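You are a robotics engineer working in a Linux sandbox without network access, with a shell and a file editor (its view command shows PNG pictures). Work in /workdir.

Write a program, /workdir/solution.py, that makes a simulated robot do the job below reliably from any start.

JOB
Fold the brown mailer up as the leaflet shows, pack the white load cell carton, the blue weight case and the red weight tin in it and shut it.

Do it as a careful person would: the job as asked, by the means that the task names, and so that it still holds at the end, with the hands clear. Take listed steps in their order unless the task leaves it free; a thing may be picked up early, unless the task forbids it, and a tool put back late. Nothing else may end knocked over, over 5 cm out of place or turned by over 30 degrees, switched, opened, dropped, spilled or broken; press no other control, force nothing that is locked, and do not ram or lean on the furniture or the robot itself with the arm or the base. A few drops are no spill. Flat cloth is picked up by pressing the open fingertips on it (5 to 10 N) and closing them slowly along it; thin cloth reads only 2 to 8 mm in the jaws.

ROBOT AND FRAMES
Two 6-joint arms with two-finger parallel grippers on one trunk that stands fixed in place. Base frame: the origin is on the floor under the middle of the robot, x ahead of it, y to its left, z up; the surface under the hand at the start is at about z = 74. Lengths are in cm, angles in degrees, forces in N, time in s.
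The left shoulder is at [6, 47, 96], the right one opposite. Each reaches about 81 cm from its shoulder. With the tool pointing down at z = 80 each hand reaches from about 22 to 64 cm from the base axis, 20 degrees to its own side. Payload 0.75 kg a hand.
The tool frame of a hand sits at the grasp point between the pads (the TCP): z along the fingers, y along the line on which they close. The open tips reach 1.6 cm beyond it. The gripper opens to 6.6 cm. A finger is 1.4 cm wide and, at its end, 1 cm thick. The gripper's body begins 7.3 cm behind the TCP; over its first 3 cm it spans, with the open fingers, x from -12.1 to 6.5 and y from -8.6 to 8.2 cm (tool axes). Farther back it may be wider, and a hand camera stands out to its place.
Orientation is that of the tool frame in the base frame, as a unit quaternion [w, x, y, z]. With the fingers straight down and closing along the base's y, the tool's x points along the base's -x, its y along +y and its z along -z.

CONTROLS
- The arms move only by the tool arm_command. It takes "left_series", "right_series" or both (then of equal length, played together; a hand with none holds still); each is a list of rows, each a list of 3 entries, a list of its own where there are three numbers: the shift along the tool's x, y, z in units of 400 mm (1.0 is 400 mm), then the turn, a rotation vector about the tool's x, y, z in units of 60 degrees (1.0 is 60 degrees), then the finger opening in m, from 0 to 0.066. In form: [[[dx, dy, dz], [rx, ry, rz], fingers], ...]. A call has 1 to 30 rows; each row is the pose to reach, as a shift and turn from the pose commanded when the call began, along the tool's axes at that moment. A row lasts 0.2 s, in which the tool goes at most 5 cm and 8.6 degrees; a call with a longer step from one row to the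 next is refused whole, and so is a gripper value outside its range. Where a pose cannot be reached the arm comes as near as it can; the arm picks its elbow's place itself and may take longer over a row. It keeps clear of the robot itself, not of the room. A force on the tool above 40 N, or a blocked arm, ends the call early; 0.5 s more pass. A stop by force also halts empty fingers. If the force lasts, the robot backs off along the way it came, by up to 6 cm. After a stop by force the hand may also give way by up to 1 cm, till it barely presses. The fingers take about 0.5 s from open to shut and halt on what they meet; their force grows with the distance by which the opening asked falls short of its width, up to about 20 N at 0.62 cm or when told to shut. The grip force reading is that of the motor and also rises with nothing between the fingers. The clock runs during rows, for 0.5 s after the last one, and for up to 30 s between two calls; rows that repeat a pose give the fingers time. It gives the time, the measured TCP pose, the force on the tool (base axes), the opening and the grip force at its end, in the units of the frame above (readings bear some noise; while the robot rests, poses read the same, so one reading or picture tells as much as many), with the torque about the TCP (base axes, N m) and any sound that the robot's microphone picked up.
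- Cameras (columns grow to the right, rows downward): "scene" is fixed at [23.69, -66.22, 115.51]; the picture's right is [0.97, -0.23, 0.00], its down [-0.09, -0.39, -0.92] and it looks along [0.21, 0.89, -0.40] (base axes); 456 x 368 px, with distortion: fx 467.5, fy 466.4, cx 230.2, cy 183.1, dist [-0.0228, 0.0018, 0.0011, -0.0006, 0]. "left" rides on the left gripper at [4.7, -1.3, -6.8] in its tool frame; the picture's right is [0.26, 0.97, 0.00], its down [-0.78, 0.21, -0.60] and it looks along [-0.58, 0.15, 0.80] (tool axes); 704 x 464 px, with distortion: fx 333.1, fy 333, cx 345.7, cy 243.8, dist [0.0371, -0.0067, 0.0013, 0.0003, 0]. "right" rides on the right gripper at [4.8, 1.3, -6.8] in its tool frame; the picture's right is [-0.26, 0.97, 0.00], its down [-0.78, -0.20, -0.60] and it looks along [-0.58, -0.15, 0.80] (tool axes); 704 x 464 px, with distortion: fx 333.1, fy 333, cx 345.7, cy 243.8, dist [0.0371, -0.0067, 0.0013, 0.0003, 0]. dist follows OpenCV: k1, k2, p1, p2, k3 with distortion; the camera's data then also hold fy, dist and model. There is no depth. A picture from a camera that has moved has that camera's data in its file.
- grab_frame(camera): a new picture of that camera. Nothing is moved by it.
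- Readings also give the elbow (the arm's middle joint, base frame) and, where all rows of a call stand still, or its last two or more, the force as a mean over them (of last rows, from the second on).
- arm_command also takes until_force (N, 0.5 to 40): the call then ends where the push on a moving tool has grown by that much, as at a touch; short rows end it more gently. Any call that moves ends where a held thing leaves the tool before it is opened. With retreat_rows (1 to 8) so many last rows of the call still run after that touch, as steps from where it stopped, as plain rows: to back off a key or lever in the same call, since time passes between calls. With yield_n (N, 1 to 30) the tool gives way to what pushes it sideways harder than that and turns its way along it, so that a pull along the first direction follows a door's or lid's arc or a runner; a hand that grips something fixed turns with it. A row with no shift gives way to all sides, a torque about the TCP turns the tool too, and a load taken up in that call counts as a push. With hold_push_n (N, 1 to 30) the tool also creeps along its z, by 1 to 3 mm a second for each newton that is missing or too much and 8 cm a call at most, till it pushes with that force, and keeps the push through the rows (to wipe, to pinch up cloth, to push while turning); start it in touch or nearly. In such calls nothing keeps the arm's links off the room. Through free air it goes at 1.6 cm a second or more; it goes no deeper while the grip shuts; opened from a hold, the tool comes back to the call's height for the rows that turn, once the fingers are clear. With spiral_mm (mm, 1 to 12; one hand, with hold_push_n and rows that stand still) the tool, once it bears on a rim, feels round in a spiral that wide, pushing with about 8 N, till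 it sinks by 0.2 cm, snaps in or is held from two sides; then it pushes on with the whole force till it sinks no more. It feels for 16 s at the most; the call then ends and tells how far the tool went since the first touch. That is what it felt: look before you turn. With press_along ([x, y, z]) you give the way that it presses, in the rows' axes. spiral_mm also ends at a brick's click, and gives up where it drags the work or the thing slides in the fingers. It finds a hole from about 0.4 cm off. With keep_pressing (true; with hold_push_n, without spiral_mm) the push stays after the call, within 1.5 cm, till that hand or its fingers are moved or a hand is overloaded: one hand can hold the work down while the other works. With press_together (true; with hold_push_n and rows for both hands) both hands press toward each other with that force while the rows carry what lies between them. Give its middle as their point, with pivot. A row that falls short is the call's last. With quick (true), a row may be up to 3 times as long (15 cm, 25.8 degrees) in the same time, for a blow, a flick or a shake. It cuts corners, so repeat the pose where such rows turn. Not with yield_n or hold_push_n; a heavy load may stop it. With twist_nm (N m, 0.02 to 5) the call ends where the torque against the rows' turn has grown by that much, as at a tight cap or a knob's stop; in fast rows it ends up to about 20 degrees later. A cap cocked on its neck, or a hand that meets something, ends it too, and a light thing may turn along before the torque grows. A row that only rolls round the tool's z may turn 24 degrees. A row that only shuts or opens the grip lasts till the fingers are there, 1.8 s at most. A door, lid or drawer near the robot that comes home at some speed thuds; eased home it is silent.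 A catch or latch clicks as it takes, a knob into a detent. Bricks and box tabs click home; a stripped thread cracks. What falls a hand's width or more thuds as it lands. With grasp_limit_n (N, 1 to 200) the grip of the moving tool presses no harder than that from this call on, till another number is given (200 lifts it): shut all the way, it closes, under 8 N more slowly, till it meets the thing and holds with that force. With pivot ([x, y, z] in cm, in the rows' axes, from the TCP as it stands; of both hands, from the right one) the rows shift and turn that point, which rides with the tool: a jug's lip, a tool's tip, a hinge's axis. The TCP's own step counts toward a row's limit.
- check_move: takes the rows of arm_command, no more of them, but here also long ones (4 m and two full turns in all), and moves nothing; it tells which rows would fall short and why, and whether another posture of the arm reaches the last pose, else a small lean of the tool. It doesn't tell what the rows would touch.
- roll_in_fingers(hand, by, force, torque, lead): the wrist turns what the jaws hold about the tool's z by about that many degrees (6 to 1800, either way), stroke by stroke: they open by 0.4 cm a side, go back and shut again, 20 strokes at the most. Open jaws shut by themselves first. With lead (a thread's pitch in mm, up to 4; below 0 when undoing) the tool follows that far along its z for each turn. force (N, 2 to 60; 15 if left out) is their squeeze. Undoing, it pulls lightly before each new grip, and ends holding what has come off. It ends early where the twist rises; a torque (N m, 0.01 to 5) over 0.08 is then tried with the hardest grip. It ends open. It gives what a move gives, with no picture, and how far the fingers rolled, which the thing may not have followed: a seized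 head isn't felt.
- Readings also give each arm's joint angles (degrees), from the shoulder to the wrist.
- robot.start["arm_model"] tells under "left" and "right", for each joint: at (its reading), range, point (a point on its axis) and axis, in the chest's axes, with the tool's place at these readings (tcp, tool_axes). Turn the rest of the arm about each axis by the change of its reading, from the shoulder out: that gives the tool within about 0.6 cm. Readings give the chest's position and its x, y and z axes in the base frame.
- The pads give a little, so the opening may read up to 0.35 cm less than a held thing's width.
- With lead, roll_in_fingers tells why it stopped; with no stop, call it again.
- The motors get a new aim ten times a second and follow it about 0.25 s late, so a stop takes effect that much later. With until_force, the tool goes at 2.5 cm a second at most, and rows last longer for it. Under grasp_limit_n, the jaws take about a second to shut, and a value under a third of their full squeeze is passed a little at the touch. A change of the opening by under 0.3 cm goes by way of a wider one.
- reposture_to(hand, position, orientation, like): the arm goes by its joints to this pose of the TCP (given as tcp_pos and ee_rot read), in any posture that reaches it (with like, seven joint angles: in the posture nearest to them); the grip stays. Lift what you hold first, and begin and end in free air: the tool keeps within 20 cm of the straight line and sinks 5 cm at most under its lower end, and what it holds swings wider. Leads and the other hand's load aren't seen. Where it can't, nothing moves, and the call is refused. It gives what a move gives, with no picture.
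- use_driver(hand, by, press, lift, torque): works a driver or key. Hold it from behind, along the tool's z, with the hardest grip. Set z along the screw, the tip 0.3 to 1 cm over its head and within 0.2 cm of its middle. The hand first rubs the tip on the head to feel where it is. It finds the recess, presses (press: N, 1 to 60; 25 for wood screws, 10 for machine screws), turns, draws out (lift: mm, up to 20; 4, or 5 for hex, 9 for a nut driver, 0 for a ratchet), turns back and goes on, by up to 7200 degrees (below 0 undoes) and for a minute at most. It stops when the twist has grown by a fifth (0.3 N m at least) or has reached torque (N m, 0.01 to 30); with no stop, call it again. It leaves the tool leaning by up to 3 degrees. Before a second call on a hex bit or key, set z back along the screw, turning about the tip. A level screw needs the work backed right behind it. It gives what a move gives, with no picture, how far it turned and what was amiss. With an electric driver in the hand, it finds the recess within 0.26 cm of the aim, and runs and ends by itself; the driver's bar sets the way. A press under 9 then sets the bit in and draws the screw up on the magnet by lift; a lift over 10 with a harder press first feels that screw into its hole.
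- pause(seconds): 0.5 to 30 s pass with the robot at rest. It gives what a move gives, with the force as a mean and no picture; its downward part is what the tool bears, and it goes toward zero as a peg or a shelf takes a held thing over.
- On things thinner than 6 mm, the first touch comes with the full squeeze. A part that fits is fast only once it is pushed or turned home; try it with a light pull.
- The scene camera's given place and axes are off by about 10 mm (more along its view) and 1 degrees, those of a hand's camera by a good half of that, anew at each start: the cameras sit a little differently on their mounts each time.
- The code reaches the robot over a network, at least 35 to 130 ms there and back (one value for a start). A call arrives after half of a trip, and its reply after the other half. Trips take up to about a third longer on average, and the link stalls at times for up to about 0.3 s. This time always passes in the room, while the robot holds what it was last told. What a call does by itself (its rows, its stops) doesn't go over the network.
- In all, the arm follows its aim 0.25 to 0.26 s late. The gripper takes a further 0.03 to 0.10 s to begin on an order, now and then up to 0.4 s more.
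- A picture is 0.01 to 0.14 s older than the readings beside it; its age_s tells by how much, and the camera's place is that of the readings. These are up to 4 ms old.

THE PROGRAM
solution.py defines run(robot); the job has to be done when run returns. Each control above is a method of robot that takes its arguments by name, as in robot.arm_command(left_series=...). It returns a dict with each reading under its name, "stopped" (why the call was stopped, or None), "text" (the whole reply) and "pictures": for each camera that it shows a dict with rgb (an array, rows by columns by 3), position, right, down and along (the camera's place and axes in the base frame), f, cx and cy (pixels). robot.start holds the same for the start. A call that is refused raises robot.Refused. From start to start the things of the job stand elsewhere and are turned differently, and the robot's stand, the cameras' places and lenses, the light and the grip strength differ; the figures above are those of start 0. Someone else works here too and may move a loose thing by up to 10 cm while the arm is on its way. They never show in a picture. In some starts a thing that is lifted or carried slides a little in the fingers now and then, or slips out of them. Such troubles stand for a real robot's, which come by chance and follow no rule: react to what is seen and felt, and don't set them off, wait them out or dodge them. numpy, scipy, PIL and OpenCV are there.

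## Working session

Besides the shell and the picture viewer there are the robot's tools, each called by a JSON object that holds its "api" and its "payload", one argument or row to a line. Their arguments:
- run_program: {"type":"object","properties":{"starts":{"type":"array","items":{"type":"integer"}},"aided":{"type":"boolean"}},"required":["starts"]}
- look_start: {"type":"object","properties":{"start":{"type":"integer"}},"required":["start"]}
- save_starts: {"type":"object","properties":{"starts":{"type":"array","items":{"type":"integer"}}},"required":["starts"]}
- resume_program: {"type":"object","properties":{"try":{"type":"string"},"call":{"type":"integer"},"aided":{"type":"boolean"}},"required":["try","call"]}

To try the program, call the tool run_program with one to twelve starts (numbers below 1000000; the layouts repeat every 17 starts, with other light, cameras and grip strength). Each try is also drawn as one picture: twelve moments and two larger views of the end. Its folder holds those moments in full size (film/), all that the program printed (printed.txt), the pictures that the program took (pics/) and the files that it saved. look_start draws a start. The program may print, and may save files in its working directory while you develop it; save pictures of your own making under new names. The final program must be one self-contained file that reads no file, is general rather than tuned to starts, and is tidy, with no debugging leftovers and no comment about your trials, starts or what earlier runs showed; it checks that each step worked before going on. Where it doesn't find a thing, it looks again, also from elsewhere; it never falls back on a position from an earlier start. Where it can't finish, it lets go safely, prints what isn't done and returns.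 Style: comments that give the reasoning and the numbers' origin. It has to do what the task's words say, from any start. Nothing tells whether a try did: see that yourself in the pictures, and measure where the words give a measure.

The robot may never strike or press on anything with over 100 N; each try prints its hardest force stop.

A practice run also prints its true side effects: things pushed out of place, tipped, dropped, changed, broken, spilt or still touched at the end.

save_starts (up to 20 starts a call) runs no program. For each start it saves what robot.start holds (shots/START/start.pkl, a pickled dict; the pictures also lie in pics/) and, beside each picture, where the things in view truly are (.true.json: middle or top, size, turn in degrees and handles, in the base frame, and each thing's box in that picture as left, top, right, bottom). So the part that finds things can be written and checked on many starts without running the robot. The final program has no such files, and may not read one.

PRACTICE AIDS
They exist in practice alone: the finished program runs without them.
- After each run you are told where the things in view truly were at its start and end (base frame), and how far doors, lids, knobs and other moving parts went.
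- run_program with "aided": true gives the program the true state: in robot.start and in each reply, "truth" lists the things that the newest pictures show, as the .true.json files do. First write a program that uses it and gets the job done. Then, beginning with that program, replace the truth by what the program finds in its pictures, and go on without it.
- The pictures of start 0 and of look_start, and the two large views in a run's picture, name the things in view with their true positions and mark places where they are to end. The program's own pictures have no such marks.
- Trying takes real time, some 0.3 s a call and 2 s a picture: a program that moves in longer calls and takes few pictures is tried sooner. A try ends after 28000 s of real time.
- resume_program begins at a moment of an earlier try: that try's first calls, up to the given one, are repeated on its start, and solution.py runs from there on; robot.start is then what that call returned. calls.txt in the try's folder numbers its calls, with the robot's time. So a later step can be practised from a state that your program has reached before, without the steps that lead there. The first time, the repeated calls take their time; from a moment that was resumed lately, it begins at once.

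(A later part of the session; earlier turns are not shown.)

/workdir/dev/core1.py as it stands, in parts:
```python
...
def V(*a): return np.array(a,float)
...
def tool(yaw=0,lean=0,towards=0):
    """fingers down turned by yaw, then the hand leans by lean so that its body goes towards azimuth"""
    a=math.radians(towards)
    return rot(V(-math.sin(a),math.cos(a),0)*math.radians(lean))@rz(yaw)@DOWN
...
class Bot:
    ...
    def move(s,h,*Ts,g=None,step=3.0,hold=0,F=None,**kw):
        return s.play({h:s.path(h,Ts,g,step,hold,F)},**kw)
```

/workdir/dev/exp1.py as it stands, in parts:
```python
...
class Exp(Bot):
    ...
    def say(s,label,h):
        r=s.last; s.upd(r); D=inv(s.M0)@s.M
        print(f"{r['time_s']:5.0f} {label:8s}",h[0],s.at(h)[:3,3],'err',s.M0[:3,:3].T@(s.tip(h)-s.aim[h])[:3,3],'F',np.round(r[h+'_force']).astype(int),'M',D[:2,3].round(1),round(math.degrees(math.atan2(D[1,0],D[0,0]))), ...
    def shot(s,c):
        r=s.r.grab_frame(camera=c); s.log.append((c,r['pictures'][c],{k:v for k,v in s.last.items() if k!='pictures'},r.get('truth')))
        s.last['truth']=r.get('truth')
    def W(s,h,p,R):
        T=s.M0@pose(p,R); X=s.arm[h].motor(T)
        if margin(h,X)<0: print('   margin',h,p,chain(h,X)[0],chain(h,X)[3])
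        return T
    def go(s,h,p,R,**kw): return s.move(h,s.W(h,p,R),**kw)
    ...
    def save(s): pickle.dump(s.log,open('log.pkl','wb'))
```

{"api": "run_program", "payload": {
  "starts": [4],
  "aided": true
}}

```text
start 4: the program ran to its end; ended at 128 s after 36 calls; force stops 1, the hardest at 50 N; side effects: order box is still touched; picture: runs/009_start4/film.png
truly, at the start (base frame, cm): brown mailer middle [34.8, 8.3, 74.1], turned -77.0 degrees; white load cell carton middle [52.6, -9.3, 74.8], turned 161.0 degrees; brown mailer inside top [35.2, 8.4, 74.3], turned -77.0 degrees; blue weight case middle [61.7, -8.8, 74.8], turned 97.0 degrees; red weight tin middle [54.4, -17.0, 74.8], turned -71.0 degrees; brown mailer left back ear middle [40.5, 20.9, 74.1], turned to 0.0 degrees (shut 90.0, open 0.0); brown mailer left outer wall middle [32.1, 19.8, 74.1], turned to -0.0 degrees (shut 90.0, open 0.0); brown mailer left wall top middle [31.4, 22.9, 74.1], turned to 0.0 degrees (shut 90.0, open 0.0); brown mailer back wall middle [43.1, 10.3, 74.1], turned to -0.0 degrees (shut 90.0, open 0.0); brown mailer left inner wall middle [30.6, 26.0, 74.1], turned to 0.0 degrees (shut 90.0, open 0.0); brown mailer left lid wing middle [49.1, 21.8, 74.1], turned to 0.0 degrees (shut 90.0, open 0.0); blue spacer middle [36.5, -29.0, 74.6], turned -86.0 degrees; brown mailer left front ear middle [24.1, 17.1, 74.1], turned to -0.0 degrees (shut 90.0, open 0.0); thumb nut middle [44.0, -29.0, 74.7], turned 0.0 degrees; brown mailer lid middle [51.3, 12.2, 74.1], turned to -0.0 degrees (shut 90.0, open 0.0); brown mailer right inner wall middle [38.9, -9.4, 74.1], turned to 0.0 degrees (shut 90.0, open 0.0)
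truly, at the end (base frame, cm): brown mailer middle [36.6, 4.1, 74.1], turned -75.0 degrees; white load cell carton middle [52.8, -9.7, 74.8], turned 164.0 degrees; brown mailer inside top [37.0, 4.2, 74.3], turned -75.0 degrees; blue weight case middle [61.7, -8.8, 74.8], turned 97.0 degrees; red weight tin middle [54.4, -17.0, 74.8], turned -71.0 degrees; brown mailer front wall middle [28.3, 2.0, 74.2], turned to 0.7 degrees (shut 90.0, open 0.0); brown mailer back wall middle [44.9, 6.3, 74.1], turned to -0.0 degrees (shut 90.0, open 0.0); brown mailer left inner wall middle [32.0, 21.7, 74.9], turned to -1.1 degrees (shut 90.0, open 0.0); brown mailer right outer wall middle [39.5, -7.2, 74.1], turned to 0.0 degrees (shut 90.0, open 0.0); brown mailer right front ear middle [31.2, -8.6, 74.2], turned to 0.2 degrees (shut 90.0, open 0.0); brown mailer left outer wall middle [33.6, 15.5, 74.3], turned to 3.0 degrees (shut 90.0, open 0.0); brown mailer left wall top middle [32.8, 18.6, 74.5], turned to 5.3 degrees (shut 90.0, open 0.0); brown mailer right back ear middle [47.5, -4.4, 74.2], turned to 0.5 degrees (shut 90.0, open 0.0); brown mailer left front ear middle [25.7, 12.7, 74.2], turned to 0.5 degrees (shut 90.0, open 0.0); brown mailer right wall top middle [40.4, -10.4, 74.2], turned to -0.0 degrees (shut 90.0, open 0.0); brown mailer left back ear middle [41.9, 16.9, 74.2], turned to 0.3 degrees (shut 90.0, open 0.0)
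truly, parts that move: brown mailer left back ear turns from 90 (shut) to 0 (open) degrees: 0 at the start, 0 to 0.3 on the way, 0.3 at the end; brown mailer left outer wall turns from 90 (shut) to 0 (open) degrees: -0 at the start, -0 to 11.6 on the way, 3 at the end; brown mailer left wall top turns from 90 (shut) to 0 (open) degrees: 0 at the start, 0 to 9.1 on the way, 5.3 at the end; brown mailer back wall turns from 90 (shut) to 0 (open) degrees: -0 at the start, -0 to -0 on the way, -0 at the end; brown mailer left inner wall turns from 90 (shut) to 0 (open) degrees: 0 at the start, -1.6 to 8.4 on the way, -1.1 at the end; brown mailer left lid wing turns from 90 (shut) to 0 (open) degrees: 0 at the start, 0 to 0 on the way, 0 at the end; brown mailer left front ear turns from 90 (shut) to 0 (open) degrees: -0 at the start, -0 to 0.6 on the way, 0.5 at the end; brown mailer lid turns from 90 (shut) to 0 (open) degrees: -0 at the start, -0 to -0 on the way, -0 at the end
3.72  7.79] err [-0.21 -0.28  0.29] F [ 4 -3 -4] M [0. 0.] 0 0 liw=-2 lwt=5 low=3
   21 wait     l [-0.24 23.74  7.79] err [-0.24 -0.26  0.29] F [ 4 -2 -4] M [0. 0.] 0 0 liw=-2 lwt=5 low=3
   27 wait     l [-0.3  23.76  7.78] err [-0.3  -0.24  0.28] F [ 3 -2 -2] M [0. 0.] 0 0 liw=-2 lwt=5 low=3
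   47 wait     l [-0.36 23.8   7.85] err [-0.36 -0.2   0.35] F [ 2  0 -2] M [0. 0.] 0 0 liw=-2 lwt=5 low=3
   51 under    l [ 0.11 20.73  0.66] err [ 0.11  0.73 -0.34] F [-6  7  4] M [0. 0.] 0 0 lwt=7 low=1
   !! ['stopped in row 5 (left hand): the force on the tool passed its limit at 50 N (the readings are from after the stop); the commanded pose is now the measured one']
   53 under    l [ 0.34 20.35  0.67] err [0. 0. 0.] F [-1  0  3] M [ 0.3 -0.6] 1 0 liw=-1 lwt=6 F=1 low=2 lfe=1
   56 under    l [ 0.47 15.75  1.38] err [ 0.47  0.75 -0.12] F [-2  3  3] M [ 0.8 -4.1] 1 0 liw=-1 lwt=5 F=1 low=1 lfe=1
   58 under    l [ 0.25 13.84  1.87] err [ 0.25  0.84 -0.63] F [ 0  1 -5] M [ 0.8 -4.5] 2 0 liw=-1 lwt=5 F=1 low=3 lfe=1 rbe=1
   59 under    l [ 0.36 11.89  2.86] err [ 0.36  0.89 -0.64] F [-1  1 -5] M [ 0.8 -4.5] 2 0 liw=-1 lwt=5 low=3 F=1 lfe=1 rbe=1
   61 under    l [ 0.4  10.33  3.29] err [ 0.4   0.83 -0.71] F [ 0  1 -5] M [ 0.8 -4.5] 2 0 liw=-1 lwt=5 low=3 F=1 lfe=1 rbe=1
   64 free     l [ 0.03 21.57  3.76] err [ 0.03  0.57 -0.24] F [ 3 -1 -6] M [ 0.8 -4.5] 2 0 F=1 liw=-1 low=3 lwt=5 rbe=1 lfe=1
   65 wait     l [-0.01 21.57  3.77] err [-0.01  0.57 -0.23] F [ 3 -1 -5] M [ 0.8 -4.5] 2 0 F=1 liw=-1 low=3 lwt=5 rbe=1 lfe=1
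   71 wait     l [-0.04 21.64  3.79] err [-0.04  0.64 -0.21] F [ 2 -1 -4] M [ 0.8 -4.5] 2 0 F=1 liw=-1 low=3 lwt=5 lfe=1
   92 wait     l [-0.25 21.72  3.87] err [-0.25  0.72 -0.13] F [ 0  0 -3] M [ 0.8 -4.5] 2 0 F=1 liw=-1 low=3 lwt=5 lfe=1
   95 under    l [ 0.05 10.02  3.22] err [ 0.05  0.52 -0.78] F [-2  3  4] M [ 0.8 -4.5] 2 0 lwt=5 liw=-1 low=3 F=1 lfe=1
   96 under    l [0.07 8.05 3.12] err [ 0.07  0.55 -0.88] F [-3  3  3] M [ 0.8 -4.5] 2 0 lwt=5 low=3 liw=-1 F=1 lfe=1
  100 free     l [ 0.16 21.11  3.83] err [ 0.16  0.11 -0.17] F [ 4 -2 -4] M [ 0.8 -4.5] 2 0 F=1 liw=-1 low=3 lwt=5 lfe=1
  102 wait     l [ 0.11 21.12  3.81] err [ 0.11  0.12 -0.19] F [ 4 -1 -4] M [ 0.8 -4.5] 2 0 F=1 liw=-1 low=3 lwt=5 lfe=1
  107 wait     l [ 0.04 21.14  3.85] err [ 0.04  0.14 -0.15] F [ 3 -2 -4] M [ 0.8 -4.5] 2 0 F=1 liw=-1 low=3 lwt=5 lfe=1
  128 wait     l [ 0.   21.16  3.92] err [ 0.    0.16 -0.08] F [ 0  0 -2] M [ 0.8 -4.5] 2 0 F=1 liw=-1 low=3 lwt=5
```

```bash
cd /workdir; head -6 runs/009_start4/printed.txt
```

```text
    8 press    r [-0.05 -4.33  0.6 ] err [-0.05 -0.33 -0.1 ] F [-4 -6 19] M [0. 0.] 0 0 
   13 in       l [-0.05 21.31  0.02] err [-0.05  0.51 -0.01] F [-4  6  2] M [0. 0.] 0 0 
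   16 arc 20   l [-0.06 20.44  4.2 ] err [-0.06  0.45  0.12] F [-1  3 -5] M [0. 0.] 0 0 liw=8 lwt=9 low=12
   18 arc 40   l [-0.07 17.48  7.59] err [-0.07 -0.05  0.26] F [ 6 -3 -2] M [0. 0.] 0 0 liw=-2 lwt=5 low=3
   20 free     l [-0.21 23.72  7.79] err [-0.21 -0.28  0.29] F [ 4 -3 -4] M [0. 0.] 0 0 liw=-2 lwt=5 low=3
   21 wait     l [-0.24 23.74  7.79] err [-0.24 -0.26  0.29] F [ 4 -2 -4] M [0. 0.] 0 0 liw=-2 lwt=5 low=3
```

```bash
cd /workdir; cat dev/core1.py dev/exp1.py > solution.py; cat >> solution.py <<'EOF'
def run(robot):
    b=Exp(robot)
    b.go('left',[8,16,12],tool(0),g=0)
    Rr=tool(-13,35,-110)
    b.go('right',[2,-3,6],Rr,g=0)
    b.go('right',[2,-3,1.5],Rr,hold=1)
    b.go('right',[2,-3,0.7],Rr,step=0.3,hold=2,F=V(0,0,-10),learn=False); b.say('press','right')
    Rl=tool(0)
    b.go('left',[8,15.6,4],Rl); b.shot('left')
    b.go('left',[8,15.6,0.7],Rl,hold=1)
    def corner(y,z,l):
        R=tool(0,l,90); return b.W('left',V(8,y,z)+R@V(0,0.55,0),R)
    b.move('left',corner(15,0.03,0),corner(13.25,0.03,0),step=0.3,learn=False); b.say('in','left')
    def arc(a0,a1,r0,r1,l0,l1):
        Ts=[]
        for s in np.linspace(0,1,6)[1:]:
            a=math.radians(a0+(a1-a0)*s); r=r0+(r1-r0)*s
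            Ts.append(corner(8.5+r*math.cos(a),r*math.sin(a),l0+(l1-l0)*s))
        b.move('left',*Ts,step=0.6,learn=False); b.say('arc %d'%a1,'left')
    def back(T):
        b.move('left',T,step=1); b.say('free','left')
        b.last=robot.pause(seconds=10); b.say('wait','left')
    arc(0,15,4.75,4.75,0,0); arc(15,30,4.75,4.7,0,10); arc(30,45,4.7,4.5,10,20); arc(45,60,4.5,4,20,20)
    back(corner(15.5,2,20)); b.shot('left')
    b.move('left',corner(15.5,1,30),corner(12,1.5,30),corner(8.7,3.5,20),step=0.6,learn=False); b.say('90','left')
    back(corner(14.5,2,20))
    b.move('left',corner(11,2.5,20),corner(8.7,3.5,20),corner(6.7,3,20),step=0.6,learn=False); b.say('120','left')
    back(corner(14.5,3,20))
    b.move('left',corner(8.7,3.5,20),corner(6.7,3,20),step=0.6,learn=False); b.say('120','left')
    b.last=robot.pause(seconds=15)
    back(corner(14.5,3,20))
    b.move('left',corner(8.7,3.5,20),corner(6.7,3,20),corner(5.5,2,0),step=0.6,learn=False); b.say('150','left')
    b.move('left',corner(7,3.5,10),step=1)
    back(corner(14.5,3.5,20))
    b.shot('scene'); b.shot('left')
    b.save()
EOF
```

```text
(no output)
```

{"api": "run_program", "payload": {
  "starts": [4],
  "aided": true
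}}

```text
start 4: the program ran to its end; ended at 117 s after 31 calls; force stops 0; side effects: order box is still touched; picture: runs/010_start4/film.png
truly, at the start (base frame, cm): brown mailer middle [34.8, 8.3, 74.1], turned -77.0 degrees; white load cell carton middle [52.6, -9.3, 74.8], turned 161.0 degrees; brown mailer inside top [35.2, 8.4, 74.3], turned -77.0 degrees; blue weight case middle [61.7, -8.8, 74.8], turned 97.0 degrees; red weight tin middle [54.4, -17.0, 74.8], turned -71.0 degrees; brown mailer left back ear middle [40.5, 20.9, 74.1], turned to 0.0 degrees (shut 90.0, open 0.0); brown mailer left outer wall middle [32.1, 19.8, 74.1], turned to -0.0 degrees (shut 90.0, open 0.0); brown mailer left wall top middle [31.4, 22.9, 74.1], turned to 0.0 degrees (shut 90.0, open 0.0); brown mailer back wall middle [43.1, 10.3, 74.1], turned to -0.0 degrees (shut 90.0, open 0.0); brown mailer left inner wall middle [30.6, 26.0, 74.1], turned to 0.0 degrees (shut 90.0, open 0.0); brown mailer left lid wing middle [49.1, 21.8, 74.1], turned to 0.0 degrees (shut 90.0, open 0.0); blue spacer middle [36.5, -29.0, 74.6], turned -86.0 degrees; brown mailer left front ear middle [24.1, 17.1, 74.1], turned to -0.0 degrees (shut 90.0, open 0.0); thumb nut middle [44.0, -29.0, 74.7], turned 0.0 degrees; brown mailer lid middle [51.3, 12.2, 74.1], turned to -0.0 degrees (shut 90.0, open 0.0); brown mailer right inner wall middle [38.9, -9.4, 74.1], turned to 0.0 degrees (shut 90.0, open 0.0)
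truly, at the end (base frame, cm): brown mailer middle [35.0, 8.3, 74.1], turned -79.0 degrees; white load cell carton middle [52.6, -9.3, 74.8], turned 161.0 degrees; brown mailer inside top [35.4, 8.3, 74.3], turned -79.0 degrees; blue weight case middle [61.7, -8.8, 74.8], turned 97.0 degrees; red weight tin middle [54.4, -17.0, 74.8], turned -71.0 degrees; brown mailer left back ear middle [41.5, 18.8, 76.6], turned to 77.7 degrees (shut 90.0, open 0.0); brown mailer right outer wall middle [37.3, -3.3, 74.2], turned to 0.1 degrees (shut 90.0, open 0.0); brown mailer back wall middle [43.4, 9.9, 74.1], turned to 0.0 degrees (shut 90.0, open 0.0); brown mailer left wall top middle [32.1, 23.0, 74.2], turned to -0.0 degrees (shut 90.0, open 0.0); brown mailer left inner wall middle [31.5, 26.1, 74.2], turned to -0.0 degrees (shut 90.0, open 0.0); brown mailer left outer wall middle [32.7, 19.8, 74.2], turned to 0.0 degrees (shut 90.0, open 0.0); brown mailer right back ear middle [45.4, -0.9, 74.2], turned to 0.0 degrees (shut 90.0, open 0.0); brown mailer right wall top middle [37.9, -6.4, 74.2], turned to -0.0 degrees (shut 90.0, open 0.0); brown mailer front wall middle [26.6, 6.6, 74.2], turned to 0.1 degrees (shut 90.0, open 0.0); brown mailer right front ear middle [28.9, -4.1, 74.2], turned to 0.0 degrees (shut 90.0, open 0.0); brown mailer left lid wing middle [49.8, 21.2, 74.2], turned to 0.1 degrees (shut 90.0, open 0.0)
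truly, parts that move: brown mailer left back ear turns from 90 (shut) to 0 (open) degrees: 0 at the start, 0 to 150.3 on the way, 77.7 at the end; brown mailer left outer wall turns from 90 (shut) to 0 (open) degrees: -0 at the start, -0 to 0.1 on the way, 0 at the end; brown mailer left wall top turns from 90 (shut) to 0 (open) degrees: 0 at the start, 0 to 0 on the way, -0 at the end; brown mailer back wall turns from 90 (shut) to 0 (open) degrees: -0 at the start, -0 to -0 on the way, 0 at the end; brown mailer left inner wall turns from 90 (shut) to 0 (open) degrees: 0 at the start, 0 to 0 on the way, -0 at the end; brown mailer left lid wing turns from 90 (shut) to 0 (open) degrees: 0 at the start, 0 to 0.1 on the way, 0.1 at the end; brown mailer left front ear turns from 90 (shut) to 0 (open) degrees: -0 at the start, -0 to -0 on the way, -0 at the end; brown mailer lid turns from 90 (shut) to 0 (open) degrees: -0 at the start, -0 to -0 on the way, -0 at the end
    8 press    r [ 1.97 -3.38  0.61] err [-0.03 -0.38 -0.09] F [-3 -5 18] M [0. 0.] 0 0 
   13 in       l [ 8.01 14.18  0.01] err [ 0.01  0.38 -0.02] F [-5  6  4] M [0. 0.] 0 0 
   14 arc 15   l [ 8.02 14.09  1.11] err [ 0.02  0.45 -0.12] F [-1  2 -6] M [0. 0.] 0 0 lbe=12
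   16 arc 30   l [ 8.11 13.63  2.2 ] err [ 0.11  0.52 -0.05] F [ 5  1 -3] M [0. 0.] 0 0 lbe=26
   18 arc 45   l [ 8.27 12.69  3.29] err [0.27 0.49 0.3 ] F [2 2 0] M [0. 0.] 0 0 lbe=42
   20 arc 60   l [ 8.66 12.17  3.35] err [0.66 1.15 0.08] F [-8 14 12] M [ 0.2 -0. ] -2 0 lbe=43
   21 free     l [ 7.96 15.91  2.1 ] err [-0.04 -0.11  0.29] F [ 5 -2 -4] M [ 0.2 -0. ] -2 0 lbe=18
   32 wait     l [ 7.95 15.93  2.21] err [-0.05 -0.09  0.4 ] F [ 3 -2 -2] M [ 0.2 -0. ] -2 0 lbe=18
   36 90       l [8.23 9.57 3.31] err [ 0.23  0.35 -0.  ] F [-6  4  0] M [ 0.2 -0. ] -2 0 lbe=77
   38 free     l [ 8.01 14.98  1.85] err [ 0.01 -0.04  0.03] F [ 5 -3 -4] M [ 0.2 -0. ] -2 0 lbe=37
   49 wait     l [ 7.97 15.01  1.93] err [-0.03 -0.    0.11] F [ 3 -2 -2] M [ 0.2 -0. ] -2 0 lbe=37
   52 120      l [8.19 7.65 2.6 ] err [ 0.19  0.43 -0.22] F [-2  3  2] M [ 0.2 -0. ] -2 0 lbe=113
   55 free     l [ 7.97 15.06  2.9 ] err [-0.03  0.04  0.09] F [ 6 -4 -4] M [ 0.2 -0. ] -2 0 lbe=56
   65 wait     l [ 7.94 15.11  2.98] err [-0.06  0.09  0.17] F [ 3 -2 -2] M [ 0.2 -0. ] -2 0 lbe=56
   69 120      l [8.18 7.66 2.48] err [ 0.18  0.44 -0.33] F [-6  5  2] M [ 0.2 -0. ] -2 0 lbe=113
   87 free     l [ 8.06 14.98  2.85] err [ 0.06 -0.04  0.04] F [ 6 -3 -4] M [ 0.2 -0. ] -2 0 lbe=68
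   97 wait     l [ 8.04 15.05  2.93] err [0.04 0.04 0.12] F [ 2 -1 -4] M [ 0.2 -0. ] -2 0 lbe=68
  102 150      l [8.23 6.38 1.65] err [ 0.23  0.33 -0.35] F [-6  6  2] M [ 0.2 -0. ] -2 0 lbe=150
  106 free     l [ 8.22 14.87  3.4 ] err [ 0.22 -0.15  0.09] F [ 5 -3 -4] M [ 0.2 -0. ] -2 0 lbe=78
  116 wait     l [ 8.2  14.99  3.52] err [ 0.2  -0.03  0.21] F [ 2 -2 -3] M [ 0.2 -0. ] -2 0 lbe=78
```

```bash
cd /workdir; cut -c1-150 $(ls -d runs/* | tail -1)/printed.txt | head -9
```

```text
    8 press    r [ 1.97 -3.38  0.61] err [-0.03 -0.38 -0.09] F [-3 -5 18] M [0. 0.] 0 0 
   13 in       l [ 8.01 14.18  0.01] err [ 0.01  0.38 -0.02] F [-5  6  4] M [0. 0.] 0 0 
   14 arc 15   l [ 8.02 14.09  1.11] err [ 0.02  0.45 -0.12] F [-1  2 -6] M [0. 0.] 0 0 lbe=12
   16 arc 30   l [ 8.11 13.63  2.2 ] err [ 0.11  0.52 -0.05] F [ 5  1 -3] M [0. 0.] 0 0 lbe=26
   18 arc 45   l [ 8.27 12.69  3.29] err [0.27 0.49 0.3 ] F [2 2 0] M [0. 0.] 0 0 lbe=42
   20 arc 60   l [ 8.66 12.17  3.35] err [0.66 1.15 0.08] F [-8 14 12] M [ 0.2 -0. ] -2 0 lbe=43
   21 free     l [ 7.96 15.91  2.1 ] err [-0.04 -0.11  0.29] F [ 5 -2 -4] M [ 0.2 -0. ] -2 0 lbe=18
   32 wait     l [ 7.95 15.93  2.21] err [-0.05 -0.09  0.4 ] F [ 3 -2 -2] M [ 0.2 -0. ] -2 0 lbe=18
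   36 90       l [8.23 9.57 3.31] err [ 0.23  0.35 -0.  ] F [-6  4  0] M [ 0.2 -0. ] -2 0 lbe=77
```

```bash
cd /workdir
cat runs/010_start4/calls.txt | tail -8; cat dev/core1.py dev/exp1.py > solution.py; cat >> solution.py <<'EOF'
def run(robot):
    b=Exp(robot); b.shot('left')
    def corner(y,z,l):
        R=tool(0,l,90); return b.W('left',V(8,y,z)+R@V(0,0.55,0),R)
    def back(T,w=2):
        b.move('left',T,step=1)
        b.last=robot.pause(seconds=w); b.say('free','left')
    for hold in (5,10,15,30,60):
        b.move('left',corner(8.7,3.5,20),corner(6.7,3,20),corner(5.5,2,0),step=1,learn=False); b.say('150','left')
        for k in range(0,hold,30): b.last=robot.pause(seconds=min(30,hold-k))
        b.move('left',corner(7,3.5,10),step=1)
        back(corner(13,3.5,20))
    for k in range(3):
        b.last=robot.pause(seconds=30); b.say('rest','left')
    b.move('left',corner(8.7,3.5,20),corner(6.7,3,20),corner(5.5,2,0),corner(5,0.9,0),step=1,learn=False); b.say('170','left')
    b.last=robot.pause(seconds=15)
    b.move('left',corner(7,3.5,10),step=1)
    back(corner(13,3.5,20))
EOF
```

```text
24 86.6 s arm_command
25 97.2 s pause
26 102.1 s arm_command
27 103.5 s arm_command
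28 105.7 s arm_command
29 116.3 s pause
30 116.4 s grab_frame
31 116.5 s grab_frame
```

{"api": "resume_program", "payload": {
  "try": "010_start4",
  "call": 29,
  "aided": true
}}

```text
start 4: the program ran to its end; ended at 402 s after 35 calls; force stops 0; side effects: order box is still touched; picture: runs/011_start4/film.png
truly, at the start (base frame, cm): brown mailer middle [34.8, 8.3, 74.1], turned -77.0 degrees; white load cell carton middle [52.6, -9.3, 74.8], turned 161.0 degrees; brown mailer inside top [35.2, 8.4, 74.3], turned -77.0 degrees; blue weight case middle [61.7, -8.8, 74.8], turned 97.0 degrees; red weight tin middle [54.4, -17.0, 74.8], turned -71.0 degrees; brown mailer left back ear middle [40.5, 20.9, 74.1], turned to 0.0 degrees (shut 90.0, open 0.0); brown mailer left outer wall middle [32.1, 19.8, 74.1], turned to -0.0 degrees (shut 90.0, open 0.0); brown mailer left wall top middle [31.4, 22.9, 74.1], turned to 0.0 degrees (shut 90.0, open 0.0); brown mailer back wall middle [43.1, 10.3, 74.1], turned to -0.0 degrees (shut 90.0, open 0.0); brown mailer left inner wall middle [30.6, 26.0, 74.1], turned to 0.0 degrees (shut 90.0, open 0.0); brown mailer left lid wing middle [49.1, 21.8, 74.1], turned to 0.0 degrees (shut 90.0, open 0.0); blue spacer middle [36.5, -29.0, 74.6], turned -86.0 degrees; brown mailer left front ear middle [24.1, 17.1, 74.1], turned to -0.0 degrees (shut 90.0, open 0.0); thumb nut middle [44.0, -29.0, 74.7], turned 0.0 degrees; brown mailer lid middle [51.3, 12.2, 74.1], turned to -0.0 degrees (shut 90.0, open 0.0); brown mailer right inner wall middle [38.9, -9.4, 74.1], turned to 0.0 degrees (shut 90.0, open 0.0)
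truly, at the end (base frame, cm): brown mailer middle [35.0, 8.3, 74.1], turned -79.0 degrees; white load cell carton middle [52.6, -9.3, 74.8], turned 161.0 degrees; brown mailer inside top [35.4, 8.4, 74.3], turned -79.0 degrees; blue weight case middle [61.7, -8.8, 74.8], turned 97.0 degrees; red weight tin middle [54.4, -17.0, 74.8], turned -71.0 degrees; brown mailer left back ear middle [41.8, 17.6, 76.6], turned to 103.7 degrees (shut 90.0, open 0.0); brown mailer right outer wall middle [37.2, -3.3, 74.2], turned to 0.0 degrees (shut 90.0, open 0.0); brown mailer back wall middle [43.4, 9.9, 74.1], turned to 0.0 degrees (shut 90.0, open 0.0); brown mailer left wall top middle [32.2, 23.0, 74.2], turned to -0.0 degrees (shut 90.0, open 0.0); brown mailer left outer wall middle [32.8, 19.8, 74.2], turned to 0.0 degrees (shut 90.0, open 0.0); brown mailer left inner wall middle [31.6, 26.1, 74.2], turned to -0.0 degrees (shut 90.0, open 0.0); brown mailer right back ear middle [45.4, -0.9, 74.2], turned to 0.1 degrees (shut 90.0, open 0.0); brown mailer front wall middle [26.7, 6.7, 74.2], turned to 0.0 degrees (shut 90.0, open 0.0); brown mailer right wall top middle [37.9, -6.4, 74.2], turned to -0.0 degrees (shut 90.0, open 0.0); brown mailer left lid wing middle [49.9, 21.2, 74.2], turned to 0.1 degrees (shut 90.0, open 0.0); brown mailer right front ear middle [28.8, -4.1, 74.2], turned to 0.0 degrees (shut 90.0, open 0.0)
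truly, parts that move: brown mailer left back ear turns from 90 (shut) to 0 (open) degrees: 0 at the start, 0 to 172 on the way, 103.7 at the end; brown mailer left outer wall turns from 90 (shut) to 0 (open) degrees: -0 at the start, -0 to 0.1 on the way, 0 at the end; brown mailer left wall top turns from 90 (shut) to 0 (open) degrees: 0 at the start, 0 to 0 on the way, -0 at the end; brown mailer back wall turns from 90 (shut) to 0 (open) degrees: -0 at the start, -0 to -0 on the way, 0 at the end; brown mailer left inner wall turns from 90 (shut) to 0 (open) degrees: 0 at the start, 0 to 0 on the way, -0 at the end; brown mailer left lid wing turns from 90 (shut) to 0 (open) degrees: 0 at the start, 0 to 0.1 on the way, 0.1 at the end; brown mailer left front ear turns from 90 (shut) to 0 (open) degrees: -0 at the start, -0 to -0 on the way, -0 at the end; brown mailer lid turns from 90 (shut) to 0 (open) degrees: -0 at the start, -0 to -0 on the way, 0 at the end
  119 150      l [8.1  6.18 2.39] err [0.1  0.13 0.39] F [-5  4  2] M [0. 0.] 0 0 lbe=144
  130 free     l [ 8.09 13.34  3.76] err [ 0.09 -0.17  0.45] F [ 4 -2 -4] M [0. 0.] 0 0 lbe=82
  134 150      l [8.06 6.4  1.85] err [ 0.06  0.35 -0.15] F [-5  5  3] M [0. 0.] 0 0 lbe=150
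  150 free     l [ 8.19 13.3   3.45] err [ 0.19 -0.22  0.13] F [ 5 -3 -3] M [0. 0.] 0 0 lbe=89
  153 150      l [8.02 6.57 1.89] err [ 0.02  0.52 -0.11] F [-4  4  3] M [0. 0.] 0 0 lbe=148
  175 free     l [ 7.91 13.45  3.58] err [-0.09 -0.07  0.26] F [ 4 -4 -4] M [0. 0.] 0 0 lbe=89
  178 150      l [8.14 6.42 1.74] err [ 0.14  0.37 -0.26] F [-6  6  2] M [0. 0.] 0 0 lbe=152
  214 free     l [ 7.99 13.3   3.47] err [-0.01 -0.21  0.16] F [ 5 -2 -4] M [0. 0.] 0 0 lbe=93
  218 150      l [8.   6.56 1.78] err [ 0.    0.51 -0.22] F [-4  5  2] M [0. 0.] 0 0 lbe=149
  285 free     l [ 7.95 13.35  3.45] err [-0.05 -0.17  0.14] F [ 4 -3 -4] M [0. 0.] 0 0 lbe=93
  315 rest     l [ 8.03 13.35  3.69] err [ 0.03 -0.17  0.38] F [ 1 -1 -1] M [0. 0.] 0 0 lbe=93
  346 rest     l [ 8.1  13.34  3.83] err [ 0.1  -0.18  0.52] F [ 1 -1 -1] M [0. 0.] 0 0 lbe=93
  377 rest     l [ 8.12 13.32  3.9 ] err [ 0.12 -0.2   0.59] F [ 0  0 -1] M [0. 0.] 0 0 lbe=93
  380 170      l [8.09 6.01 0.77] err [ 0.09  0.46 -0.13] F [-4  5  3] M [0. 0.] 0 0 lbe=172
  402 free     l [ 7.97 13.43  3.51] err [-0.03 -0.09  0.2 ] F [ 5 -3 -3] M [0. 0.] 0 0 lbe=104
```

```bash
cd /workdir; ls; ls dev runs; cat dev/core1.py
```

```text
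dev
pics
runs
shots
solution.py
start0
dev:
base.py
core0.py
core1.py
exp1.py
exp_common.py
fit4.pkl
flat0.py
rect.py
t1.py
t2.py
t3.py
t4.py
t5.py
t6.py
tmp.pkl

runs:
002_start0
003_start4
004_start4
005_start4
006_start4
007_start4
008_start4
009_start4
010_start4
011_start4
import math
import numpy as np, cv2
from scipy.spatial.transform import Rotation as Rot
HANDS=('left','right')
SIDE={'left':1,'right':-1}
TIP=1.6
DOWN = np.diag([-1.,1,-1])
def V(*a): return np.array(a,float)
def unit(v): v=np.asarray(v,float); return v/np.linalg.norm(v)
def rot(v): return cv2.Rodrigues(np.asarray(v,float))[0]
def rotvec(R): return Rot.from_matrix(R).as_rotvec()
def rx(d): return rot([math.radians(d),0,0])
def ry(d): return rot([0,math.radians(d),0])
def rz(d): return rot([0,0,math.radians(d)])
def quat_to_R(q): return Rot.from_quat([q[1], q[2], q[3], q[0]]).as_matrix()
def pose(p,R):
    T=np.eye(4);T[:3,:3]=R;T[:3,3]=p;return T
def inv(T): return pose(-T[:3,:3].T@T[:3,3],T[:3,:3].T)
def apply(T,P): return np.asarray(P,float)@T[:3,:3].T+T[:3,3]
def shift(x,y,z): return pose([x,y,z],np.eye(3))
def blend(A,B,s): return pose(A[:3,3]+(B[:3,3]-A[:3,3])*s,A[:3,:3]@rot(rotvec(A[:3,:3].T@B[:3,:3])*s))
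def gap(A,B): return np.linalg.norm(A[:3,3]-B[:3,3]),math.degrees(np.linalg.norm(rotvec(A[:3,:3].T@B[:3,:3])))
def tool(yaw=0,lean=0,towards=0):
    """fingers down turned by yaw, then the hand leans by lean so that its body goes towards azimuth"""
    a=math.radians(towards)
    return rot(V(-math.sin(a),math.cos(a),0)*math.radians(lean))@rz(yaw)@DOWN
L1,L2,L3=30.58,30.0,19.97+TIP
def chain(h,T):
    """T: tip pose. returns joint angles, points, axes or None"""
    S=V(6,47*SIDE[h],96); z=T[:3,2]; W=T[:3,3]-L3*z; d=W-S
    r=math.hypot(d[0],d[1]); D=np.linalg.norm(d)
    out=V(d[0],d[1],0)/r; up=V(0,0,1); lat=np.cross(up,out)
    c=min(1,(L1*L1+D*D-L2*L2)/(2*L1*D))
    el=math.atan2(d[2],r)+math.acos(c)
    E=S+L1*(out*math.cos(el)+up*math.sin(el)); f=unit(W-E)
    pit=np.cross(f,z); bend=math.degrees(math.atan2(np.linalg.norm(pit),f@z)); pit=unit(pit)
    roll=math.degrees(math.atan2(np.cross(lat,pit)@f,lat@pit))
    y=T[:3,1]
    spin=math.degrees(math.atan2(np.cross(pit,y)@z,pit@y))
    q=V(math.degrees(math.atan2(d[1],d[0])),78.7-math.degrees(el),11.3+math.degrees(el-math.asin(f[2])),roll,bend,spin)
    return q,np.array([S,S,E,W,W,W]),np.array([up,lat,lat,f,pit,z]),D
def margin(h,T):
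    q,_,_,D=chain(h,T)
    return min(70-q[1],126-q[4],175-abs(q[5]),175-abs(q[3]),q[4]-8,(60.4-D)*10)

def twist(x): return pose(x[3:],rot(x[:3]))
def bend(h,T,dq):
    q,P,A,_=chain(h,T); D=np.eye(4)
    for j in range(6):
        R=rot(A[j]*math.radians(dq[j])); D=D@pose(P[j]-R@P[j],R)
    return D@T
def jac(h,T):
    q,P,A,_=chain(h,T); return np.r_[np.cross(A,T[:3,3]-P).T,A.T]
def joint_diff(h,A,B):
    J=jac(h,A); W=np.diag([1,1,1,20,20,20.]); J=W@J
    e=W@np.r_[B[:3,3]-A[:3,3],rotvec(B[:3,:3]@A[:3,:3].T)]
    return np.degrees(np.linalg.solve(J.T@J+np.eye(6)*0.3,J.T@e))
STIFF=V(43,265,227,10,37,10)
class Arm:
    def __init__(s,h):
        s.h=h; s.off=np.zeros(6); s.base=np.eye(4); s.way=np.zeros(6)
        s.play=V(0.08,0.8,0.3,0.18,0.2,0.18); s.bias=V(0,0.6,-0.2,0,0.2,0)
    def true(s,T): return s.base@bend(s.h,T,s.off)
    def motor(s,T): return bend(s.h,inv(s.base)@T,-s.off)
    def lag(s): return s.bias-s.play*s.way
class Bot:
    def __init__(s, robot):
        s.r=robot; s.last=robot.start; s.arm={h:Arm(h) for h in HANDS}
        s.cmd={h:s.read(h) for h in HANDS}
        s.grip={h:min(6.6,s.last[h+'_gripper_width']) for h in HANDS}
        s.aim={h:s.read(h) for h in HANDS}
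    def read(s,h):
        return pose(s.last[h+'_tcp_pos'],quat_to_R(s.last[h+'_ee_rot']))@shift(0,0,TIP)
    def tip(s,h): return s.arm[h].true(s.read(h))
    def play(s,series,learn=True,**kw):
        n=max(len(v) for v in series.values())
        for i in range(0,n,30):
            args={};cmds={}
            for h,v in series.items():
                a=s.arm[h]; B=inv(s.cmd[h]@shift(0,0,-TIP)); rows=[]; cmds[h]=[s.cmd[h]]
                for k in range(i,min(n,i+30)):
                    T,g,F=v[min(k,len(v)-1)]
                    a.way=np.clip(a.way+joint_diff(h,s.aim[h],T)/0.1,-1,1); s.aim[h]=T
                    X=a.motor(T); dq=-a.lag()
                    if F is not None: dq=dq+np.degrees(jac(h,X)[:3].T@F/100/STIFF)
                    X=bend(h,X,dq)
                    d,t=gap(cmds[h][-1]@shift(0,0,-TIP),X@shift(0,0,-TIP)); X=blend(cmds[h][-1],X,min(1,4.8/max(d,1e-6),8.4/max(t,1e-6)))
                    cmds[h].append(X); D=B@X@shift(0,0,-TIP); s.grip[h]=g
                    rows.append([(D[:3,3]/40).tolist(),(np.degrees(rotvec(D[:3,:3]))/60).tolist(),float(np.clip(g/100,0,0.066))])
                args[h+'_series']=rows
            s.last=s.r.arm_command(**args,**kw)
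            for h in series: s.cmd[h]=cmds[h][-1]
            extra=[l for l in s.last['text'].split('\n') if not l.startswith(('left_','right_','chest','time','left joints','right joints','stops so far')) and "as much as was asked" not in l]
            if extra: print('   !!',[e[:170] for e in extra])
            if s.last['stopped'] or any('out of reach' in l for l in extra):
                for h in series: s.cmd[h]=s.read(h); s.aim[h]=s.tip(h)
                return False
        if learn:
            for h in series:
                a=s.arm[h]; e=joint_diff(h,s.cmd[h],s.read(h))
                a.bias+=0.6*(e-a.lag())
        return True
    def path(s,h,Ts,g=None,step=3.0,hold=0,F=None):
        g=s.grip[h] if g is None else g; A=s.aim[h]; rows=[]
        for B in Ts:
            d,a=gap(A,B); n=max(1,int(math.ceil(max(d/step,a/min(6.5,step*5)))))
            rows+=[(blend(A,B,k/n),g,F) for k in range(1,n+1)]; A=B
        return rows+[rows[-1]]*hold
    def move(s,h,*Ts,g=None,step=3.0,hold=0,F=None,**kw):
        return s.play({h:s.path(h,Ts,g,step,hold,F)},**kw)
```

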